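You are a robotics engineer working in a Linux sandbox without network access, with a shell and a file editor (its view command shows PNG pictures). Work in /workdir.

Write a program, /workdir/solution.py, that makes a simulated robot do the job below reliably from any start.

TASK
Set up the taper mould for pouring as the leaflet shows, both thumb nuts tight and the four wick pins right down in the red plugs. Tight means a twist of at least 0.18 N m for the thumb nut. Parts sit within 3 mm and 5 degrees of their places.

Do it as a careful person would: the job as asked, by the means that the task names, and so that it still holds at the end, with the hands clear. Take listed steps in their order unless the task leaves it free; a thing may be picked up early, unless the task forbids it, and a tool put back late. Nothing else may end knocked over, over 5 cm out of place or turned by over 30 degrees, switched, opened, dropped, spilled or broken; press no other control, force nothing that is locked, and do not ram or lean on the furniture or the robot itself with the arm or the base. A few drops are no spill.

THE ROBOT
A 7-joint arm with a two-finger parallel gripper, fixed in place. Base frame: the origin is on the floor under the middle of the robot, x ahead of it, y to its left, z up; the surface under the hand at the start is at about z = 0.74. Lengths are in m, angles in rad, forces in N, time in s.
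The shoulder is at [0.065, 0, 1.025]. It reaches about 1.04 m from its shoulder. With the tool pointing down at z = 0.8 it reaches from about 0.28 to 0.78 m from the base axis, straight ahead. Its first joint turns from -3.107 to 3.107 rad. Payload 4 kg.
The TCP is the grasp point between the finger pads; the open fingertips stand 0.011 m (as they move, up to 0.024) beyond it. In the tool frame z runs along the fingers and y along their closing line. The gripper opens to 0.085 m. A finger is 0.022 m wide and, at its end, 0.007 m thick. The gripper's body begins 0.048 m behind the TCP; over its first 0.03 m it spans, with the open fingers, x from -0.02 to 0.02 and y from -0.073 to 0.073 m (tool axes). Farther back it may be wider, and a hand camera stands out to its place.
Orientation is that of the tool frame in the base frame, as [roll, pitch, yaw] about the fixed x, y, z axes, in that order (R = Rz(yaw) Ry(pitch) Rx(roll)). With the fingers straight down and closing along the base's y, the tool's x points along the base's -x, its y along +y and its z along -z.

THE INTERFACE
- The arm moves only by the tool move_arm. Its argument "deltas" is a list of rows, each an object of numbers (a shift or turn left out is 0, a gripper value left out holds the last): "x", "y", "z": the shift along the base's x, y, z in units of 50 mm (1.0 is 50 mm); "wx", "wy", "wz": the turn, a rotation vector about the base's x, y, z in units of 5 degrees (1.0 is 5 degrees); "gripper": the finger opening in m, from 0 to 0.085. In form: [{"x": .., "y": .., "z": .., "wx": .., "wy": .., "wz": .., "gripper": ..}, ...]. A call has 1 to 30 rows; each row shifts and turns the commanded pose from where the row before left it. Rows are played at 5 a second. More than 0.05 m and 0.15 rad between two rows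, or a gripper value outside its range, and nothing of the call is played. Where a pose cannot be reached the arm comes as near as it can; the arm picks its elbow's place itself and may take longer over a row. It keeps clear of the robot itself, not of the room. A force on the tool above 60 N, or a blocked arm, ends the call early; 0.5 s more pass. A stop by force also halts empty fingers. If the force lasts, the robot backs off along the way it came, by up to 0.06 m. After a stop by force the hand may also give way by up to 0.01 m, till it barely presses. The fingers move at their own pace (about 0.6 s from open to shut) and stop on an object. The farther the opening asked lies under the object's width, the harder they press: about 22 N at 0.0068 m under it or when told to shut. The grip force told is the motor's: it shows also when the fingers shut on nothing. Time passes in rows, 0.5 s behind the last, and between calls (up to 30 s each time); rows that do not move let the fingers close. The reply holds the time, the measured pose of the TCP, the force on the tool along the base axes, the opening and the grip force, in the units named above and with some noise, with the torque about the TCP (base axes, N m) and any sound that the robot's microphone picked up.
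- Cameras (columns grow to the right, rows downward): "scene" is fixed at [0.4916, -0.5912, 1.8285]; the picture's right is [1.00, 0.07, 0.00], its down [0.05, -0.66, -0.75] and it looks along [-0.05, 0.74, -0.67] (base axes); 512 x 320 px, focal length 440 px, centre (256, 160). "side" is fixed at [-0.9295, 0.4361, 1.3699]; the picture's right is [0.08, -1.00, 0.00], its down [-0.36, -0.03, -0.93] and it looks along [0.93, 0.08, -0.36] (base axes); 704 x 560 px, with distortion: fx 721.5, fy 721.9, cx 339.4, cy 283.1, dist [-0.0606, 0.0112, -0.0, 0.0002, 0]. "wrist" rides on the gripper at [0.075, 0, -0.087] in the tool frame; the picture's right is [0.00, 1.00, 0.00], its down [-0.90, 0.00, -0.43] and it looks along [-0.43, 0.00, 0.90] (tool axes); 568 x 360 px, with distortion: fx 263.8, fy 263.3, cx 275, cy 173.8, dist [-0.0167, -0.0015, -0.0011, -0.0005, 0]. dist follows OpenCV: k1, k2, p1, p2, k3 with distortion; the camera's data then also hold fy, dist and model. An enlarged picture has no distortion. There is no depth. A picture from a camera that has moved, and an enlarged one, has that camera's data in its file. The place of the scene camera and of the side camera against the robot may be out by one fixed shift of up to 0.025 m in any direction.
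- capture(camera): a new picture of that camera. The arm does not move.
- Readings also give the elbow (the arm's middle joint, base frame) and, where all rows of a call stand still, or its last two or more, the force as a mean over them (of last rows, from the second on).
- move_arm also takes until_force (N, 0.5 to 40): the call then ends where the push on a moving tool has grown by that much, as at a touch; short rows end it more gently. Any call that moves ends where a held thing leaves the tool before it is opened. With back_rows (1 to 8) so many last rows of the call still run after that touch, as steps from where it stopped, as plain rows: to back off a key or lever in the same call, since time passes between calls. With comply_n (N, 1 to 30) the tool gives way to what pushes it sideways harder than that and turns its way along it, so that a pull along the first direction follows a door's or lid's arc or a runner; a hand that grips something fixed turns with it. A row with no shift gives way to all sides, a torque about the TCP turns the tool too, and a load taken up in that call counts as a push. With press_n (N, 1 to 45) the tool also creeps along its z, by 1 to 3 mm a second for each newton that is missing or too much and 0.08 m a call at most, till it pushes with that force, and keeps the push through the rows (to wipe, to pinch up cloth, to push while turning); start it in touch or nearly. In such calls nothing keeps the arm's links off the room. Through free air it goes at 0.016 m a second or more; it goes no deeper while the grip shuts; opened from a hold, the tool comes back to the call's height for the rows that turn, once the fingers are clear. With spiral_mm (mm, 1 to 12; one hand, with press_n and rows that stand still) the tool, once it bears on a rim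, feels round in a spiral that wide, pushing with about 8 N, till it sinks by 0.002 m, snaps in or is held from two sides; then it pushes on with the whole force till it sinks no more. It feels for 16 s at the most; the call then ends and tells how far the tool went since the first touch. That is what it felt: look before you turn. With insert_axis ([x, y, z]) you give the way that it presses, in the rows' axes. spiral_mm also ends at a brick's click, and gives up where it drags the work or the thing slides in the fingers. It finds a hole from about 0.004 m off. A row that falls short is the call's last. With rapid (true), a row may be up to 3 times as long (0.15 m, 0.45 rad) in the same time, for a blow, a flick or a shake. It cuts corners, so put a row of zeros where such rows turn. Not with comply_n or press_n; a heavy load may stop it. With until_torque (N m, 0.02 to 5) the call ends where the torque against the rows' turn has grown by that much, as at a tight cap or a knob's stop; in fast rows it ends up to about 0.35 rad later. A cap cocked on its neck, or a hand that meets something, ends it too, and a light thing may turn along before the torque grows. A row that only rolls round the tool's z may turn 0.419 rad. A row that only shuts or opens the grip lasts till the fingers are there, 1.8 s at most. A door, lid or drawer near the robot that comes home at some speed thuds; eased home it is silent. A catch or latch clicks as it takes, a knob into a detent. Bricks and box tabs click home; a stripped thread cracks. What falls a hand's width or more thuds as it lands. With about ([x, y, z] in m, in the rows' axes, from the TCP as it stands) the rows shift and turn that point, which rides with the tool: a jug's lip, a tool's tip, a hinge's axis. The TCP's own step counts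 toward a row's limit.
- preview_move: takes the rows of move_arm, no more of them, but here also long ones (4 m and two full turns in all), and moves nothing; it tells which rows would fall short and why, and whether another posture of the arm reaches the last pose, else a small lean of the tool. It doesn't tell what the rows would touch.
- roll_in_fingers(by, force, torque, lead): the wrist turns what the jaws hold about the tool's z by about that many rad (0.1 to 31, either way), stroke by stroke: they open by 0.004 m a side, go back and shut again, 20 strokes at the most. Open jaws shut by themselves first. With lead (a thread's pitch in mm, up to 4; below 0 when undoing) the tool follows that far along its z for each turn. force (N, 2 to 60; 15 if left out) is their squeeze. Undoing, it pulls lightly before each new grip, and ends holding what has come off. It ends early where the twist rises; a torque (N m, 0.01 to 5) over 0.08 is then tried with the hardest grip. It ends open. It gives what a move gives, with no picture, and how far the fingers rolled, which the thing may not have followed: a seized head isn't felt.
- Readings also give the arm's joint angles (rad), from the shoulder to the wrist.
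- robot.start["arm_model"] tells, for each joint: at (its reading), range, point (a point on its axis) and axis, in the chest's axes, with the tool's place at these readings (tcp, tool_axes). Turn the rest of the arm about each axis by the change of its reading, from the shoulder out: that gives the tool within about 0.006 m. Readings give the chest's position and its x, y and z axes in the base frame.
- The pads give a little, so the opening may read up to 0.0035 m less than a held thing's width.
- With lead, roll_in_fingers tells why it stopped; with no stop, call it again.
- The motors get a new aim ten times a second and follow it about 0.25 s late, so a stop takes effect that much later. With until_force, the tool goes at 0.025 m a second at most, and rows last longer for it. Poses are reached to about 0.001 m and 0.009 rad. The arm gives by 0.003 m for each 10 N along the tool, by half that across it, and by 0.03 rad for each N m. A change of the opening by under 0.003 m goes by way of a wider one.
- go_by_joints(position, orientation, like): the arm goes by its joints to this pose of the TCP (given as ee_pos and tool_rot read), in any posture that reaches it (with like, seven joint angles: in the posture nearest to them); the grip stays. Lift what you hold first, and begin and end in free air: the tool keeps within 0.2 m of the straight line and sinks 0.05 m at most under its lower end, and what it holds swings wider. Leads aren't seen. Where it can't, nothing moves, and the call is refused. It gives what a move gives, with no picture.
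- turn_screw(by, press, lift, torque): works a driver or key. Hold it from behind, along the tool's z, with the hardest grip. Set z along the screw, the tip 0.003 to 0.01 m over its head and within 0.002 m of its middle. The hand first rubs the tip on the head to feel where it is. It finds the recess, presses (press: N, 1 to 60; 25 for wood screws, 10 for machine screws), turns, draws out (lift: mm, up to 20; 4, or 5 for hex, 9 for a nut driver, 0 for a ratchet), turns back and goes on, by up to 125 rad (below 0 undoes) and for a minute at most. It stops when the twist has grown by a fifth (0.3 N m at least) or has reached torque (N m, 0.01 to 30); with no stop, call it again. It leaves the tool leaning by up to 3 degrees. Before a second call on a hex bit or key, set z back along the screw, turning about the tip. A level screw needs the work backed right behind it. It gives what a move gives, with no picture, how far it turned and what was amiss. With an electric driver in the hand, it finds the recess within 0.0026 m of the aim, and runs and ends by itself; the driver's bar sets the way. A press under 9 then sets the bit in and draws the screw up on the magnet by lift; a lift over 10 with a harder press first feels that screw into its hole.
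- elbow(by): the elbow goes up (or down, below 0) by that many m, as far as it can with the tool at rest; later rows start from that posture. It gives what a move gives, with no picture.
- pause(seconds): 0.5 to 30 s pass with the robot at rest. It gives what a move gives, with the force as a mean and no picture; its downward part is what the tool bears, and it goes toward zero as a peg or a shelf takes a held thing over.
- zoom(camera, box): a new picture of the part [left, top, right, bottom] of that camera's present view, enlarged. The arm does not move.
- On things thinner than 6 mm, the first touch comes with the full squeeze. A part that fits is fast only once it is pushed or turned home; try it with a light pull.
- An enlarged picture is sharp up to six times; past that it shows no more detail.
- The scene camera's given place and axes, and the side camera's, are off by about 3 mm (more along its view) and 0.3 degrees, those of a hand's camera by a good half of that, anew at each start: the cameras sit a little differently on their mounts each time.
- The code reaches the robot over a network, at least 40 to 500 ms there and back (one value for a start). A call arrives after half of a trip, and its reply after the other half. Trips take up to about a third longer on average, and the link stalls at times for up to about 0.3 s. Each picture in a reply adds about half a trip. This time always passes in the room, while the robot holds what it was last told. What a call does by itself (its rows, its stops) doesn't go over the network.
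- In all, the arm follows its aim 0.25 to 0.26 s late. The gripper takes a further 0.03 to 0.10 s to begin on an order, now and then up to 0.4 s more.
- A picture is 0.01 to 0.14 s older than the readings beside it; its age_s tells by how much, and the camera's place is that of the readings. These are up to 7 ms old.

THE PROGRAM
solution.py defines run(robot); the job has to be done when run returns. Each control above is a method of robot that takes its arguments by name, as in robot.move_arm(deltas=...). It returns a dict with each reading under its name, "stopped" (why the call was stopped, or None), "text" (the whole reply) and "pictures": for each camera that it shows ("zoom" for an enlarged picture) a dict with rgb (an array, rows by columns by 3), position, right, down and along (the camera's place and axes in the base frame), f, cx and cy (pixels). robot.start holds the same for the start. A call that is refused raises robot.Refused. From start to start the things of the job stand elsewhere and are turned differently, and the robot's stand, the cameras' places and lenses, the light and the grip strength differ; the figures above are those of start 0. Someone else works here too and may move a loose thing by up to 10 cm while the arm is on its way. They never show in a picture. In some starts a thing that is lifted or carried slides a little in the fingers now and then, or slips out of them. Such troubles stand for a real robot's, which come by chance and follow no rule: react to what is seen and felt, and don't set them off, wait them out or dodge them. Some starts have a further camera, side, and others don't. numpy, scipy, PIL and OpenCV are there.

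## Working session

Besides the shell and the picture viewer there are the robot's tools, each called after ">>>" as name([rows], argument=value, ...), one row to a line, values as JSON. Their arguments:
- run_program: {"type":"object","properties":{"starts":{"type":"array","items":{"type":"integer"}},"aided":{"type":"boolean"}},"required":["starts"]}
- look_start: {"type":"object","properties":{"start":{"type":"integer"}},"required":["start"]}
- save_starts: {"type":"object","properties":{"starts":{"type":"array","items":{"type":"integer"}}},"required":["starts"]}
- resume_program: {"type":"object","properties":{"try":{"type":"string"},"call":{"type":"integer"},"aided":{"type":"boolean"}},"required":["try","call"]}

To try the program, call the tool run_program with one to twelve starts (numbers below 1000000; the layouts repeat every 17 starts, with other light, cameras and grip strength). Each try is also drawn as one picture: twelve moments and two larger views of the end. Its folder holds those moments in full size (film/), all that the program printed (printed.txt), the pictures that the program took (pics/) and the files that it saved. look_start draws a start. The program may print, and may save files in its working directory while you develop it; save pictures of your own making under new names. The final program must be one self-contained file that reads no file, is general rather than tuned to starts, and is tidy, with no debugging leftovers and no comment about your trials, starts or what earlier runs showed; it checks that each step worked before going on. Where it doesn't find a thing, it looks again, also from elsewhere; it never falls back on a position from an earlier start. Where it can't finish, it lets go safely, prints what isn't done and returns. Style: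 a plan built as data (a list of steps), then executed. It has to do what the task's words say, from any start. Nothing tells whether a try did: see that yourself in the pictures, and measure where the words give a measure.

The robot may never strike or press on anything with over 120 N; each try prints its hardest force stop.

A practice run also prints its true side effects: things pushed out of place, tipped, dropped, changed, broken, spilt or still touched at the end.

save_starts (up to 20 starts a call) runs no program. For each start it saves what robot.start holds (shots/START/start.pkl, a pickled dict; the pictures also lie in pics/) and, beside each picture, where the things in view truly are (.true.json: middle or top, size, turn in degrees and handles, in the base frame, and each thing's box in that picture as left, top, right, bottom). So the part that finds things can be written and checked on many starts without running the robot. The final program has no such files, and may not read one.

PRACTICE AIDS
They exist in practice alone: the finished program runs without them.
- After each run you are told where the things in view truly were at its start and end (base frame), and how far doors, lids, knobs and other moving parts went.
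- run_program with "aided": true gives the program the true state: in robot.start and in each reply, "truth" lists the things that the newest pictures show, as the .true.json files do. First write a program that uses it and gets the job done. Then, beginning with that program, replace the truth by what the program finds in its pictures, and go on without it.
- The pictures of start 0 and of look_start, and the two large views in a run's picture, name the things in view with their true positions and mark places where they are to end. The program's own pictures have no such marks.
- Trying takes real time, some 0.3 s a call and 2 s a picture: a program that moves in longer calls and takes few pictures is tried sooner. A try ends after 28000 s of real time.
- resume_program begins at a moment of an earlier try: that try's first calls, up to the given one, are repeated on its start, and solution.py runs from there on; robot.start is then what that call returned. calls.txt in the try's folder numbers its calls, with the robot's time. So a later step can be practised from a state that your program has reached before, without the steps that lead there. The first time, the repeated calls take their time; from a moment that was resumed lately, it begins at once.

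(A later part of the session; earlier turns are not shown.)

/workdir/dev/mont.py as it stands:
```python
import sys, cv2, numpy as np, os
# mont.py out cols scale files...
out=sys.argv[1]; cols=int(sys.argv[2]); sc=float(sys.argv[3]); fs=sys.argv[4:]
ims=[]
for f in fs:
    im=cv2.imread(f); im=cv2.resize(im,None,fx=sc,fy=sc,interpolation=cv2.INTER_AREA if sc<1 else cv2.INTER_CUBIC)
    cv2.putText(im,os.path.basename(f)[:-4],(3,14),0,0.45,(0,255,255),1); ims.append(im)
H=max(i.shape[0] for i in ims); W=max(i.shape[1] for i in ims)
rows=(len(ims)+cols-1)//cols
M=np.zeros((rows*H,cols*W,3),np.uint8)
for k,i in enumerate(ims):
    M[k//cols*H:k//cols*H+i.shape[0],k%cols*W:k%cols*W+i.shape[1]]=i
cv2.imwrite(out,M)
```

>>> run_program(starts=[0,1,5,15,19,24,28,31], aided=true)

```text
start 0: the program ran to its end; ended at 44 s after 24 calls; force stops 0; side effects: none; picture: runs/009_start0/film.png
truly, at the start (base frame, m): mould base middle [0.357, 0.356, 0.817], turned -153.0 degrees; tip plug middle [0.009, 0.647, 0.752], turned -180.0 degrees; tip plug middle [0.129, 0.548, 0.752], turned -19.0 degrees; tip plug middle [0.306, 0.462, 0.752], turned 130.0 degrees; tip plug middle [0.144, 0.383, 0.752], turned 47.0 degrees; mould tube middle [0.105, 0.61, 0.785], turned 169.0 degrees; mould tube middle [0.273, 0.606, 0.795], turned -19.0 degrees; mould tube middle [0.013, 0.492, 0.785], turned 99.0 degrees; mould tube middle [0.354, 0.572, 0.785], turned -52.0 degrees; pouring head middle [0.265, 0.803, 0.752], turned 116.0 degrees; pin guide middle [0.7, 0.291, 0.756], turned -45.0 degrees; wick pin middle [0.605, 0.262, 0.812], turned -48.0 degrees; wick pin middle [0.638, 0.225, 0.812], turned -48.0 degrees; wick pin middle [0.669, 0.188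, 0.812], turned -48.0 degrees; wick pin middle [0.703, 0.151, 0.812], turned -48.0 degrees; thumb nut middle [0.541, 0.347, 0.747], turned 99.0 degrees
truly, at the end (base frame, m): mould base middle [0.357, 0.356, 0.817], turned -153.0 degrees; tip plug middle [0.009, 0.647, 0.752], turned -180.0 degrees; tip plug middle [0.129, 0.548, 0.752], turned -19.0 degrees; tip plug middle [0.306, 0.462, 0.752], turned 130.0 degrees; tip plug middle [0.144, 0.383, 0.752], turned 47.0 degrees; mould tube middle [0.105, 0.61, 0.785], turned 169.0 degrees; mould tube middle [0.273, 0.606, 0.795], turned -19.0 degrees; mould tube middle [0.013, 0.492, 0.785], turned 99.0 degrees; mould tube middle [0.354, 0.572, 0.785], turned -52.0 degrees; pouring head middle [0.265, 0.803, 0.752], turned 116.0 degrees; pin guide middle [0.7, 0.291, 0.756], turned -45.0 degrees; wick pin middle [0.605, 0.262, 0.812], turned -48.0 degrees; wick pin middle [0.638, 0.225, 0.812], turned -48.0 degrees; wick pin middle [0.669, 0.188, 0.812], turned -48.0 degrees; wick pin middle [0.703, 0.151, 0.812], turned -48.0 degrees; thumb nut middle [0.541, 0.347, 0.747], turned 99.0 degrees

start 1: the program ran to its end; ended at 37 s after 24 calls; force stops 0; side effects: none; picture: runs/009_start1/film.png
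truly, at the start (base frame, m): mould base middle [0.495, 0.015, 0.817], turned 180.0 degrees; tip plug middle [0.465, 0.445, 0.752], turned -38.0 degrees; tip plug middle [0.542, 0.44, 0.752], turned -108.0 degrees; tip plug middle [0.521, 0.257, 0.752], turned -74.0 degrees; tip plug middle [0.406, 0.255, 0.752], turned 139.0 degrees; mould tube middle [0.609, 0.505, 0.785], turned -147.0 degrees; mould tube middle [0.474, 0.141, 0.785], turned -114.0 degrees; mould tube middle [0.643, 0.119, 0.785], turned -77.0 degrees; mould tube middle [0.649, 0.564, 0.785], turned 7.0 degrees; pouring head middle [0.768, 0.486, 0.752], turned 116.0 degrees; pin guide middle [0.693, -0.192, 0.756], turned -88.0 degrees; wick pin middle [0.592, -0.102, 0.812], turned -85.0 degrees; wick pin middle [0.596, -0.152, 0.812], turned -85.0 degrees; wick pin middle [0.598, -0.201, 0.812], turned -85.0 degrees; wick pin middle [0.602, -0.251, 0.812], turned -85.0 degrees; thumb nut middle [0.451, -0.118, 0.747], turned -122.0 degrees
truly, at the end (base frame, m): mould base middle [0.495, 0.015, 0.817], turned 180.0 degrees; tip plug middle [0.465, 0.445, 0.752], turned -38.0 degrees; tip plug middle [0.542, 0.44, 0.752], turned -108.0 degrees; tip plug middle [0.521, 0.257, 0.752], turned -74.0 degrees; tip plug middle [0.406, 0.255, 0.752], turned 139.0 degrees; mould tube middle [0.609, 0.505, 0.785], turned -147.0 degrees; mould tube middle [0.474, 0.141, 0.785], turned -114.0 degrees; mould tube middle [0.643, 0.119, 0.785], turned -77.0 degrees; mould tube middle [0.649, 0.564, 0.785], turned 7.0 degrees; pouring head middle [0.768, 0.486, 0.752], turned 116.0 degrees; pin guide middle [0.693, -0.192, 0.756], turned -88.0 degrees; wick pin middle [0.592, -0.102, 0.812], turned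 -85.0 degrees; wick pin middle [0.596, -0.152, 0.812], turned -85.0 degrees; wick pin middle [0.598, -0.201, 0.812], turned -85.0 degrees; wick pin middle [0.602, -0.251, 0.812], turned -85.0 degrees; thumb nut middle [0.451, -0.118, 0.747], turned -122.0 degrees

start 5: the program ran to its end; ended at 41 s after 24 calls; force stops 0; side effects: none; picture: runs/009_start5/film.png
truly, at the start (base frame, m): mould base middle [0.492, 0.159, 0.817], turned 25.0 degrees; tip plug middle [0.578, 0.549, 0.752], turned -8.0 degrees; tip plug middle [0.399, 0.386, 0.752], turned -100.0 degrees; tip plug middle [0.463, 0.429, 0.752], turned -110.0 degrees; tip plug middle [0.479, 0.347, 0.752], turned -8.0 degrees; mould tube middle [0.343, 0.404, 0.785], turned 53.0 degrees; mould tube middle [0.437, 0.548, 0.785], turned 124.0 degrees; mould tube middle [0.556, 0.488, 0.795], turned 68.0 degrees; mould tube middle [0.609, 0.431, 0.775], turned 29.0 degrees; pouring head middle [0.638, 0.445, 0.752], turned -88.0 degrees; pin guide middle [0.651, -0.155, 0.756], turned -90.0 degrees; wick pin middle [0.565, -0.059, 0.812], turned -96.0 degrees; wick pin middle [0.56, -0.109, 0.812], turned -96.0 degrees; wick pin middle [0.553, -0.157, 0.812], turned -96.0 degrees; wick pin middle [0.548, -0.207, 0.812], turned -96.0 degrees; thumb nut middle [0.349, 0.016, 0.747], turned -93.0 degrees
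truly, at the end (base frame, m): mould base middle [0.492, 0.159, 0.817], turned 25.0 degrees; tip plug middle [0.578, 0.549, 0.752], turned -8.0 degrees; tip plug middle [0.399, 0.386, 0.752], turned -100.0 degrees; tip plug middle [0.463, 0.429, 0.752], turned -110.0 degrees; tip plug middle [0.479, 0.347, 0.752], turned -8.0 degrees; mould tube middle [0.343, 0.404, 0.785], turned 53.0 degrees; mould tube middle [0.437, 0.548, 0.785], turned 124.0 degrees; mould tube middle [0.556, 0.488, 0.795], turned 68.0 degrees; mould tube middle [0.609, 0.431, 0.775], turned 29.0 degrees; pouring head middle [0.638, 0.445, 0.752], turned -88.0 degrees; pin guide middle [0.651, -0.155, 0.756], turned -90.0 degrees; wick pin middle [0.565, -0.059, 0.812], turned -96.0 degrees; wick pin middle [0.56, -0.109, 0.812], turned -96.0 degrees; wick pin middle [0.553, -0.157, 0.812], turned -96.0 degrees; wick pin middle [0.548, -0.207, 0.812], turned -96.0 degrees; thumb nut middle [0.349, 0.016, 0.747], turned -93.0 degrees

start 15: the program ran to its end; ended at 39 s after 24 calls; force stops 0; side effects: none; picture: runs/009_start15/film.png
truly, at the start (base frame, m): mould base middle [0.425, 0.063, 0.817], turned 21.0 degrees; tip plug middle [0.325, 0.433, 0.752], turned -18.0 degrees; tip plug middle [0.328, 0.333, 0.752], turned -26.0 degrees; tip plug middle [0.514, 0.264, 0.752], turned 8.0 degrees; tip plug middle [0.366, 0.205, 0.752], turned -147.0 degrees; mould tube middle [0.556, 0.46, 0.785], turned -62.0 degrees; mould tube middle [0.652, 0.1, 0.785], turned 94.0 degrees; mould tube middle [0.55, 0.185, 0.753], turned -83.0 degrees; mould tube middle [0.611, 0.002, 0.785], turned -71.0 degrees; pouring head middle [0.725, 0.483, 0.752], turned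 65.0 degrees; pin guide middle [0.641, -0.213, 0.756], turned -93.0 degrees; wick pin middle [0.532, -0.147, 0.812], turned -87.0 degrees; wick pin middle [0.535, -0.197, 0.812], turned -87.0 degrees; wick pin middle [0.535, -0.246, 0.812], turned -87.0 degrees; wick pin middle [0.538, -0.296, 0.812], turned -87.0 degrees; thumb nut middle [0.355, -0.072, 0.747], turned -56.0 degrees
truly, at the end (base frame, m): mould base middle [0.425, 0.063, 0.817], turned 21.0 degrees; tip plug middle [0.325, 0.433, 0.752], turned -18.0 degrees; tip plug middle [0.328, 0.333, 0.752], turned -26.0 degrees; tip plug middle [0.514, 0.264, 0.752], turned 8.0 degrees; tip plug middle [0.366, 0.205, 0.752], turned -147.0 degrees; mould tube middle [0.556, 0.46, 0.785], turned -62.0 degrees; mould tube middle [0.652, 0.1, 0.785], turned 94.0 degrees; mould tube middle [0.55, 0.185, 0.753], turned -83.0 degrees; mould tube middle [0.611, 0.002, 0.785], turned -71.0 degrees; pouring head middle [0.725, 0.483, 0.752], turned 65.0 degrees; pin guide middle [0.641, -0.213, 0.756], turned -93.0 degrees; wick pin middle [0.532, -0.147, 0.812], turned -87.0 degrees; wick pin middle [0.535, -0.197, 0.812], turned -87.0 degrees; wick pin middle [0.535, -0.246, 0.812], turned -87.0 degrees; wick pin middle [0.538, -0.296, 0.812], turned -87.0 degrees; thumb nut middle [0.355, -0.072, 0.747], turned -56.0 degrees

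start 19: the program ran to its end; ended at 31 s after 24 calls; force stops 0; side effects: none; picture: runs/009_start19/film.png
truly, at the start (base frame, m): mould base middle [0.571, 0.151, 0.817], turned -104.0 degrees; tip plug middle [0.418, 0.489, 0.752], turned 166.0 degrees; tip plug middle [0.371, 0.435, 0.752], turned 149.0 degrees; tip plug middle [0.434, 0.359, 0.752], turned -54.0 degrees; tip plug middle [0.342, 0.234, 0.752], turned -37.0 degrees; mould tube middle [0.335, 0.374, 0.785], turned 28.0 degrees; mould tube middle [0.557, 0.34, 0.795], turned -83.0 degrees; mould tube middle [0.631, 0.48, 0.785], turned -124.0 degrees; mould tube middle [0.452, 0.125, 0.785], turned -14.0 degrees; pouring head middle [0.592, 0.6, 0.752], turned 175.0 degrees; pin guide middle [0.647, -0.152, 0.756], turned -90.0 degrees; wick pin middle [0.544, -0.066, 0.812], turned -83.0 degrees; wick pin middle [0.55, -0.116, 0.812], turned -83.0 degrees; wick pin middle [0.554, -0.165, 0.812], turned -83.0 degrees; wick pin middle [0.56, -0.214, 0.812], turned -83.0 degrees; thumb nut middle [0.479, -0.019, 0.747], turned -98.0 degrees
truly, at the end (base frame, m): mould base middle [0.571, 0.151, 0.817], turned -104.0 degrees; tip plug middle [0.418, 0.489, 0.752], turned 166.0 degrees; tip plug middle [0.371, 0.435, 0.752], turned 149.0 degrees; tip plug middle [0.434, 0.359, 0.752], turned -54.0 degrees; tip plug middle [0.342, 0.234, 0.752], turned -37.0 degrees; mould tube middle [0.335, 0.374, 0.785], turned 28.0 degrees; mould tube middle [0.557, 0.34, 0.795], turned -83.0 degrees; mould tube middle [0.631, 0.48, 0.785], turned -124.0 degrees; mould tube middle [0.452, 0.125, 0.785], turned -14.0 degrees; pouring head middle [0.592, 0.6, 0.752],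 turned 175.0 degrees; pin guide middle [0.647, -0.152, 0.756], turned -90.0 degrees; wick pin middle [0.544, -0.066, 0.812], turned -83.0 degrees; wick pin middle [0.55, -0.116, 0.812], turned -83.0 degrees; wick pin middle [0.554, -0.165, 0.812], turned -83.0 degrees; wick pin middle [0.56, -0.214, 0.812], turned -83.0 degrees; thumb nut middle [0.479, -0.019, 0.747], turned -98.0 degrees

start 24: the program ran to its end; ended at 39 s after 24 calls; force stops 0; side effects: none; picture: runs/009_start24/film.png
truly, at the start (base frame, m): mould base middle [0.487, 0.417, 0.817], turned -45.0 degrees; tip plug middle [0.074, 0.575, 0.752], turned 14.0 degrees; tip plug middle [0.13, 0.381, 0.752], turned -60.0 degrees; tip plug middle [0.238, 0.351, 0.752], turned -52.0 degrees; tip plug middle [0.283, 0.277, 0.752], turned -123.0 degrees; mould tube middle [0.376, 0.402, 0.785], turned -52.0 degrees; mould tube middle [0.299, 0.339, 0.785], turned 12.0 degrees; mould tube middle [0.425, 0.314, 0.785], turned -72.0 degrees; mould tube middle [0.284, 0.461, 0.785], turned -81.0 degrees; pouring head middle [0.338, 0.765, 0.752], turned 92.0 degrees; pin guide middle [0.737, 0.242, 0.756], turned -46.0 degrees; wick pin middle [0.605, 0.245, 0.812], turned -43.0 degrees; wick pin middle [0.641, 0.211, 0.812], turned -43.0 degrees; wick pin middle [0.675, 0.176, 0.812], turned -43.0 degrees; wick pin middle [0.712, 0.142, 0.812], turned -43.0 degrees; thumb nut middle [0.479, 0.261, 0.747], turned -57.0 degrees
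truly, at the end (base frame, m): mould base middle [0.487, 0.417, 0.817], turned -45.0 degrees; tip plug middle [0.074, 0.575, 0.752], turned 14.0 degrees; tip plug middle [0.13, 0.381, 0.752], turned -60.0 degrees; tip plug middle [0.238, 0.351, 0.752], turned -52.0 degrees; tip plug middle [0.283, 0.277, 0.752], turned -123.0 degrees; mould tube middle [0.376, 0.402, 0.785], turned -52.0 degrees; mould tube middle [0.299, 0.339, 0.785], turned 12.0 degrees; mould tube middle [0.425, 0.314, 0.785], turned -72.0 degrees; mould tube middle [0.284, 0.461, 0.785], turned -81.0 degrees; pouring head middle [0.338, 0.765, 0.752], turned 92.0 degrees; pin guide middle [0.737, 0.242, 0.756], turned -46.0 degrees; wick pin middle [0.605, 0.245, 0.812], turned -43.0 degrees; wick pin middle [0.641, 0.211, 0.812], turned -43.0 degrees; wick pin middle [0.675, 0.176, 0.812], turned -43.0 degrees; wick pin middle [0.712, 0.142, 0.812], turned -43.0 degrees; thumb nut middle [0.479, 0.261, 0.747], turned -57.0 degrees

start 28: the program ran to its end; ended at 41 s after 24 calls; force stops 0; side effects: none; picture: runs/009_start28/film.png
truly, at the start (base frame, m): mould base middle [0.217, 0.504, 0.817], turned 44.0 degrees; tip plug middle [0.031, 0.807, 0.752], turned 116.0 degrees; tip plug middle [-0.087, 0.674, 0.752], turned 77.0 degrees; tip plug middle [0.054, 0.586, 0.752], turned -28.0 degrees; tip plug middle [0.111, 0.557, 0.752], turned -168.0 degrees; mould tube middle [0.235, 0.633, 0.785], turned 91.0 degrees; mould tube middle [0.058, 0.689, 0.785], turned -156.0 degrees; mould tube middle [0.398, 0.507, 0.785], turned -14.0 degrees; mould tube middle [-0.024, 0.757, 0.785], turned -27.0 degrees; pouring head middle [0.172, 0.801, 0.752],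 turned -43.0 degrees; pin guide middle [0.568, 0.402, 0.756], turned -45.0 degrees; wick pin middle [0.452, 0.4, 0.812], turned -44.0 degrees; wick pin middle [0.488, 0.365, 0.812], turned -44.0 degrees; wick pin middle [0.521, 0.33, 0.812], turned -44.0 degrees; wick pin middle [0.556, 0.295, 0.812], turned -44.0 degrees; thumb nut middle [0.316, 0.365, 0.747], turned -17.0 degrees
truly, at the end (base frame, m): mould base middle [0.217, 0.504, 0.817], turned 44.0 degrees; tip plug middle [0.031, 0.807, 0.752], turned 116.0 degrees; tip plug middle [-0.087, 0.674, 0.752], turned 77.0 degrees; tip plug middle [0.054, 0.586, 0.752], turned -28.0 degrees; tip plug middle [0.111, 0.557, 0.752], turned -168.0 degrees; mould tube middle [0.235, 0.633, 0.785], turned 91.0 degrees; mould tube middle [0.058, 0.689, 0.785], turned -156.0 degrees; mould tube middle [0.398, 0.507, 0.785], turned -14.0 degrees; mould tube middle [-0.024, 0.757, 0.785], turned -27.0 degrees; pouring head middle [0.172, 0.801, 0.752], turned -43.0 degrees; pin guide middle [0.568, 0.402, 0.756], turned -45.0 degrees; wick pin middle [0.452, 0.4, 0.812], turned -44.0 degrees; wick pin middle [0.488, 0.365, 0.812], turned -44.0 degrees; wick pin middle [0.521, 0.33, 0.812], turned -44.0 degrees; wick pin middle [0.556, 0.295, 0.812], turned -44.0 degrees; thumb nut middle [0.316, 0.365, 0.747], turned -17.0 degrees

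start 31: the program ran to its end; ended at 46 s after 24 calls; force stops 0; side effects: none; picture: runs/009_start31/film.png
truly, at the start (base frame, m): mould base middle [0.32, 0.371, 0.817], turned -136.0 degrees; tip plug middle [0.051, 0.829, 0.752], turned -7.0 degrees; tip plug middle [0.049, 0.623, 0.752], turned -66.0 degrees; tip plug middle [0.124, 0.549, 0.752], turned 77.0 degrees; tip plug middle [0.218, 0.527, 0.752], turned -131.0 degrees; mould tube middle [0.016, 0.582, 0.785], turned -48.0 degrees; mould tube middle [0.319, 0.568, 0.785], turned 56.0 degrees; mould tube middle [0.151, 0.738, 0.795], turned -156.0 degrees; mould tube middle [0.104, 0.656, 0.785], turned 122.0 degrees; pouring head middle [0.207, 0.766, 0.752], turned -43.0 degrees; pin guide middle [0.657, 0.317, 0.756], turned -46.0 degrees; wick pin middle [0.514, 0.336, 0.812], turned -46.0 degrees; wick pin middle [0.548, 0.3, 0.812], turned -46.0 degrees; wick pin middle [0.58, 0.263, 0.812], turned -46.0 degrees; wick pin middle [0.615, 0.227, 0.812], turned -46.0 degrees; thumb nut middle [0.427, 0.207, 0.747], turned -72.0 degrees
truly, at the end (base frame, m): mould base middle [0.32, 0.371, 0.817], turned -136.0 degrees; tip plug middle [0.051, 0.829, 0.752], turned -7.0 degrees; tip plug middle [0.049, 0.623, 0.752], turned -66.0 degrees; tip plug middle [0.124, 0.549, 0.752], turned 77.0 degrees; tip plug middle [0.218, 0.527, 0.752], turned -131.0 degrees; mould tube middle [0.016, 0.582, 0.785], turned -48.0 degrees; mould tube middle [0.319, 0.568, 0.785], turned 56.0 degrees; mould tube middle [0.151, 0.738, 0.795], turned -156.0 degrees; mould tube middle [0.104, 0.656, 0.785], turned 122.0 degrees; pouring head middle [0.207, 0.766, 0.752], turned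 -43.0 degrees; pin guide middle [0.657, 0.317, 0.756], turned -46.0 degrees; wick pin middle [0.514, 0.336, 0.812], turned -46.0 degrees; wick pin middle [0.548, 0.3, 0.812], turned -46.0 degrees; wick pin middle [0.58, 0.263, 0.812], turned -46.0 degrees; wick pin middle [0.615, 0.227, 0.812], turned -46.0 degrees; thumb nut middle [0.427, 0.207, 0.747], turned -72.0 degrees
```

```bash
cd /workdir; ls runs; df -h . | tail -1; d=$(ls -d runs/*start5 | tail -1); ls $d $d/pics; python3 dev/mont.py /tmp/a.png 3 1 $d/pics/*zoom.png
```

```text
002_start0
003_start0
004_start10
006_start10
007_start10
008_start10
009_start0
009_start1
009_start15
009_start19
009_start24
009_start28
009_start31
009_start5
/dev/vda        252G  1.6G   80G   2% /
runs/009_start5:
calls.txt
film
film.png
log.pkl
pics
printed.txt
solution.py

runs/009_start5/pics:
000_scene.json
000_scene.png
000_side.json
000_side.png
000_wrist.json
000_wrist.png
005_zoom.json
005_zoom.png
007_zoom.json
007_zoom.png
009_zoom.json
009_zoom.png
012_zoom.json
012_zoom.png
014_zoom.json
014_zoom.png
017_zoom.json
017_zoom.png
019_zoom.json
019_zoom.png
022_zoom.json
022_zoom.png
024_zoom.json
024_zoom.png
027_zoom.json
027_zoom.png
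029_zoom.json
029_zoom.png
```

View /tmp/a.png

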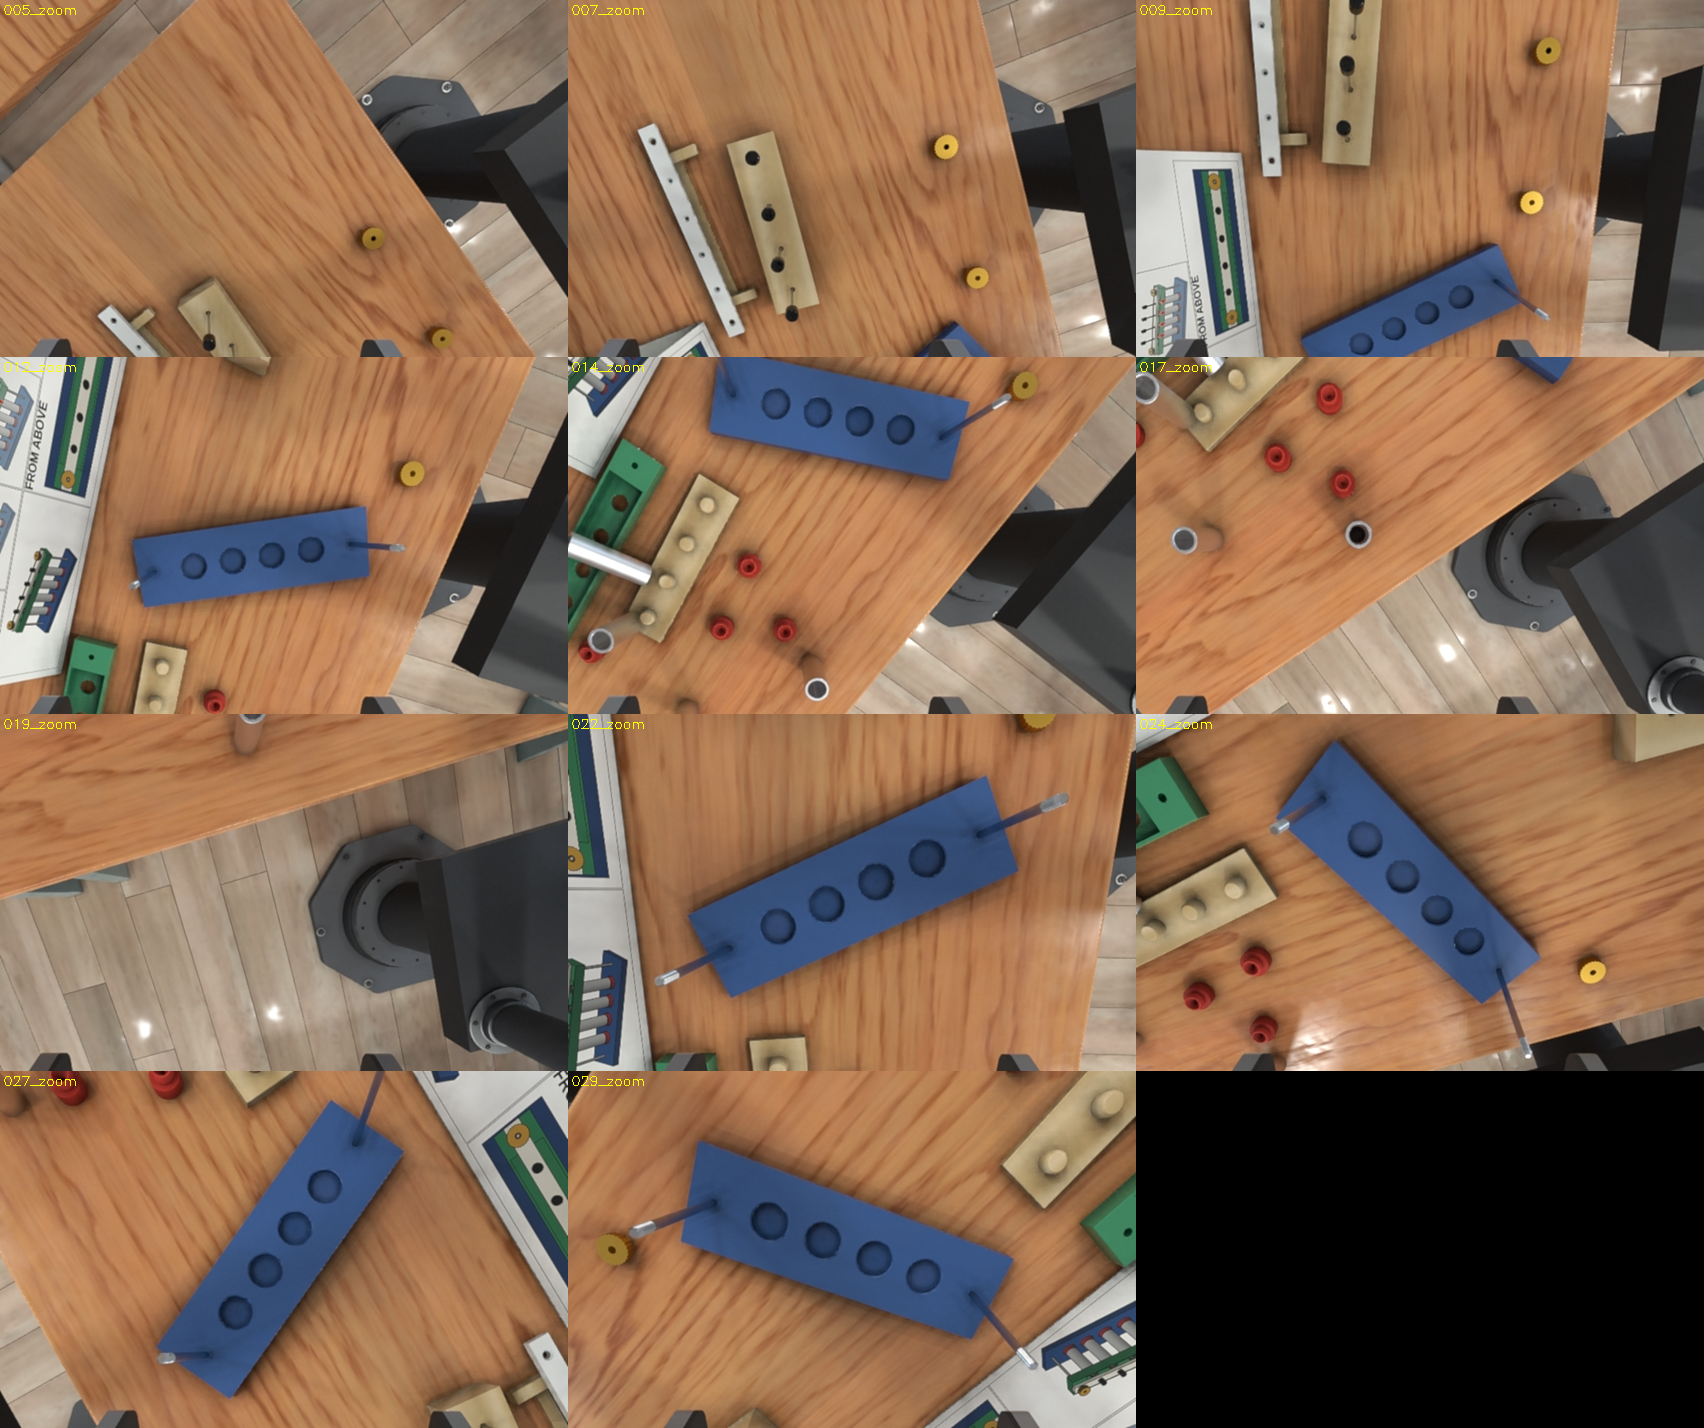

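```bash
cd /workdir; cat > /tmp/m.py <<'E'
import pickle, glob, numpy as np, cv2, collections
np.set_printoptions(precision=2,suppress=True,sign=' ',floatmode='fixed',linewidth=160)
def proj(p,X):
    d=np.array(X)-p['position']; z=d@p['along']
    return np.array([p['cx']+p['f']*(d@p['right'])/z,p['cy']+p['f']*(d@p['down'])/z])
A=collections.defaultdict(list)
for f in sorted(glob.glob('runs/009*/log.pkl')):
    st,log=pickle.load(open(f,'rb'))
    pics=[l[2]['pictures']['zoom'] for l in log]
    woods=[]
    for p in pics:
        im=p['rgb'].reshape(-1,3).astype(float)+4
        a=np.log(im[:,0]/im[:,1]); b=np.log(im[:,1]/im[:,2])
        m=(a>0.25)&(a<0.65)&(b>0.25)&(b<0.8)
        woods.append(np.median(im[m],0))
    woods=np.array(woods); w=np.median(woods,0)
    print(f,w,np.log([w[0]/w[1],w[1]/w[2]]),'spread',woods.min(0),woods.max(0))
    for p in pics:
        im=cv2.GaussianBlur(p['rgb'],(0,0),0.6).astype(float)+4
        for t in st['truth']:
            c=np.array(t['centre']); y=np.radians(t['yaw']); ax=np.array([np.cos(y),np.sin(y),0]); ay=np.array([-ax[1],ax[0],0])
            c[2]=t['foot_top_z'][1]; n=t['name']
            pts={'tip plug':[c+[0,0,-.006]+ax*0.007],'thumb nut':[c+ax*0.008,c-ax*0.008],'mould base':[c+[0,0,-.14]+ay*0.028],'pouring head':[c+ax*0.125+ay*0.01,c+[0,0,-.015]],'pin guide':[c],'wick pin':[c+[0,0,-.003]],'mould tube':[c+[0,0,-.003]] if t['tilt'] else []}[n]
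            if n=='wick pin': pts.append(c+[0,0,-.1]+ax*0.025+ay*0.012)
            for k,X in enumerate(pts):
                u=proj(p,X).round().astype(int)
                if 3<u[0]<560 and 3<u[1]<330:
                    v=np.log(im[u[1],u[0]]/w); A[n+str(k)].append([v[0]-v[1],v[1]-v[2],v[1]])
            if n=='mould tube' and not t['tilt']:
                U=np.array([proj(p,c+0.0115*np.array([np.cos(a),np.sin(a),0])+[dx,dy,0]) for dx in(-.002,0,.002) for dy in (-.002,0,.002) for a in np.arange(12)*np.pi/6]).round().astype(int).reshape(9,12,2)
                if U.min()>2 and U[...,0].max()<560 and U[...,1].max()<330:
                    v=np.log(im[U[...,1],U[...,0]]/w).mean(1); v=v[v[:,2].argmax()]; A['rim'].append([v[0]-v[1],v[1]-v[2],v[1]])
for k,v in A.items():
    v=np.array(v); print('%-14s'%k,len(v),'R/G',np.percentile(v[:,0],[0,5,50,95,100]),'G/B',np.percentile(v[:,1],[0,5,50,95,100]),'G',np.percentile(v[:,2],[0,5,50,95,100]))
E
python3 /tmp/m.py
```

```text
runs/009_start0/log.pkl [ 182.00  123.00   81.00] [ 0.39  0.42] spread [ 174.00  119.00   77.00] [ 214.00  142.00   92.00]
runs/009_start1/log.pkl [ 191.00  132.00   87.00] [ 0.37  0.42] spread [ 163.00  112.00   74.00] [ 240.00  165.00  108.00]
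runs/009_start15/log.pkl [ 175.00  120.00   79.00] [ 0.38  0.42] spread [ 169.00  115.00   76.00] [ 192.00  130.00   85.00]
runs/009_start19/log.pkl [ 173.00  119.00   81.00] [ 0.37  0.38] spread [ 154.00  106.00   71.00] [ 188.00  128.00   88.00]
runs/009_start24/log.pkl [ 200.00  134.00   86.00] [ 0.40  0.44] spread [ 174.00  117.00   76.00] [ 212.00  142.00   93.00]
runs/009_start28/log.pkl [ 169.00  118.00   79.00] [ 0.36  0.40] spread [ 157.00  109.00   73.00] [ 195.00  140.00   95.00]
runs/009_start31/log.pkl [ 176.00  119.00   77.00] [ 0.39  0.44] spread [ 165.00  111.00   72.00] [ 185.00  124.00   80.00]
runs/009_start5/log.pkl [ 176.00  124.00   84.00] [ 0.35  0.39] spread [ 170.00  120.00   81.00] [ 196.00  134.00   90.00]
pin guide0     15 R/G [-0.39 -0.39 -0.37 -0.36 -0.36] G/B [-0.40 -0.40 -0.38 -0.37 -0.37] G [ 0.41  0.44  0.52  0.60  0.61]
wick pin0      49 R/G [-0.42 -0.39 -0.35 -0.29 -0.02] G/B [-0.44 -0.44 -0.39 -0.33 -0.17] G [-1.70 -1.52 -1.23 -1.07 -1.05]
wick pin1      61 R/G [-0.36 -0.28 -0.25 -0.17 -0.10] G/B [-0.43 -0.20 -0.17 -0.13 -0.06] G [-1.34 -0.99  0.30  0.41  0.44]
mould base0    51 R/G [-0.75 -0.75 -0.71 -0.65 -0.63] G/B [-0.84 -0.83 -0.81 -0.78 -0.76] G [-0.48 -0.44 -0.29 -0.17 -0.16]
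thumb nut0     42 R/G [-0.16 -0.15 -0.12 -0.08 -0.07] G/B [ 0.27  0.39  0.48  0.52  0.53] G [-0.27 -0.22 -0.02  0.31  0.51]
thumb nut1     43 R/G [-0.16 -0.15 -0.12 -0.06 -0.06] G/B [ 0.40  0.42  0.48  0.51  0.52] G [-0.27 -0.21 -0.02  0.29  0.53]
tip plug0      94 R/G [-0.36  0.55  0.71  0.92  1.10] G/B [-0.44 -0.28 -0.23 -0.15 -0.09] G [-1.68 -1.35 -0.80 -0.57 -0.47]
rim            56 R/G [-0.35 -0.34 -0.31 -0.25 -0.21] G/B [-0.41 -0.40 -0.37 -0.32 -0.27] G [-0.11  0.03  0.23  0.34  0.52]
mould tube0    5 R/G [-0.36 -0.36 -0.34 -0.31 -0.31] G/B [-0.41 -0.41 -0.41 -0.38 -0.38] G [ 0.20  0.22  0.28  0.45  0.47]
pouring head0  8 R/G [-1.07 -1.06 -1.03 -1.02 -1.02] G/B [-0.09 -0.09 -0.08 -0.06 -0.06] G [ 0.05  0.06  0.10  0.13  0.14]
pouring head1  1 R/G [-0.35 -0.35 -0.35 -0.35 -0.35] G/B [-0.39 -0.39 -0.39 -0.39 -0.39] G [ 0.74  0.74  0.74  0.74  0.74]
```

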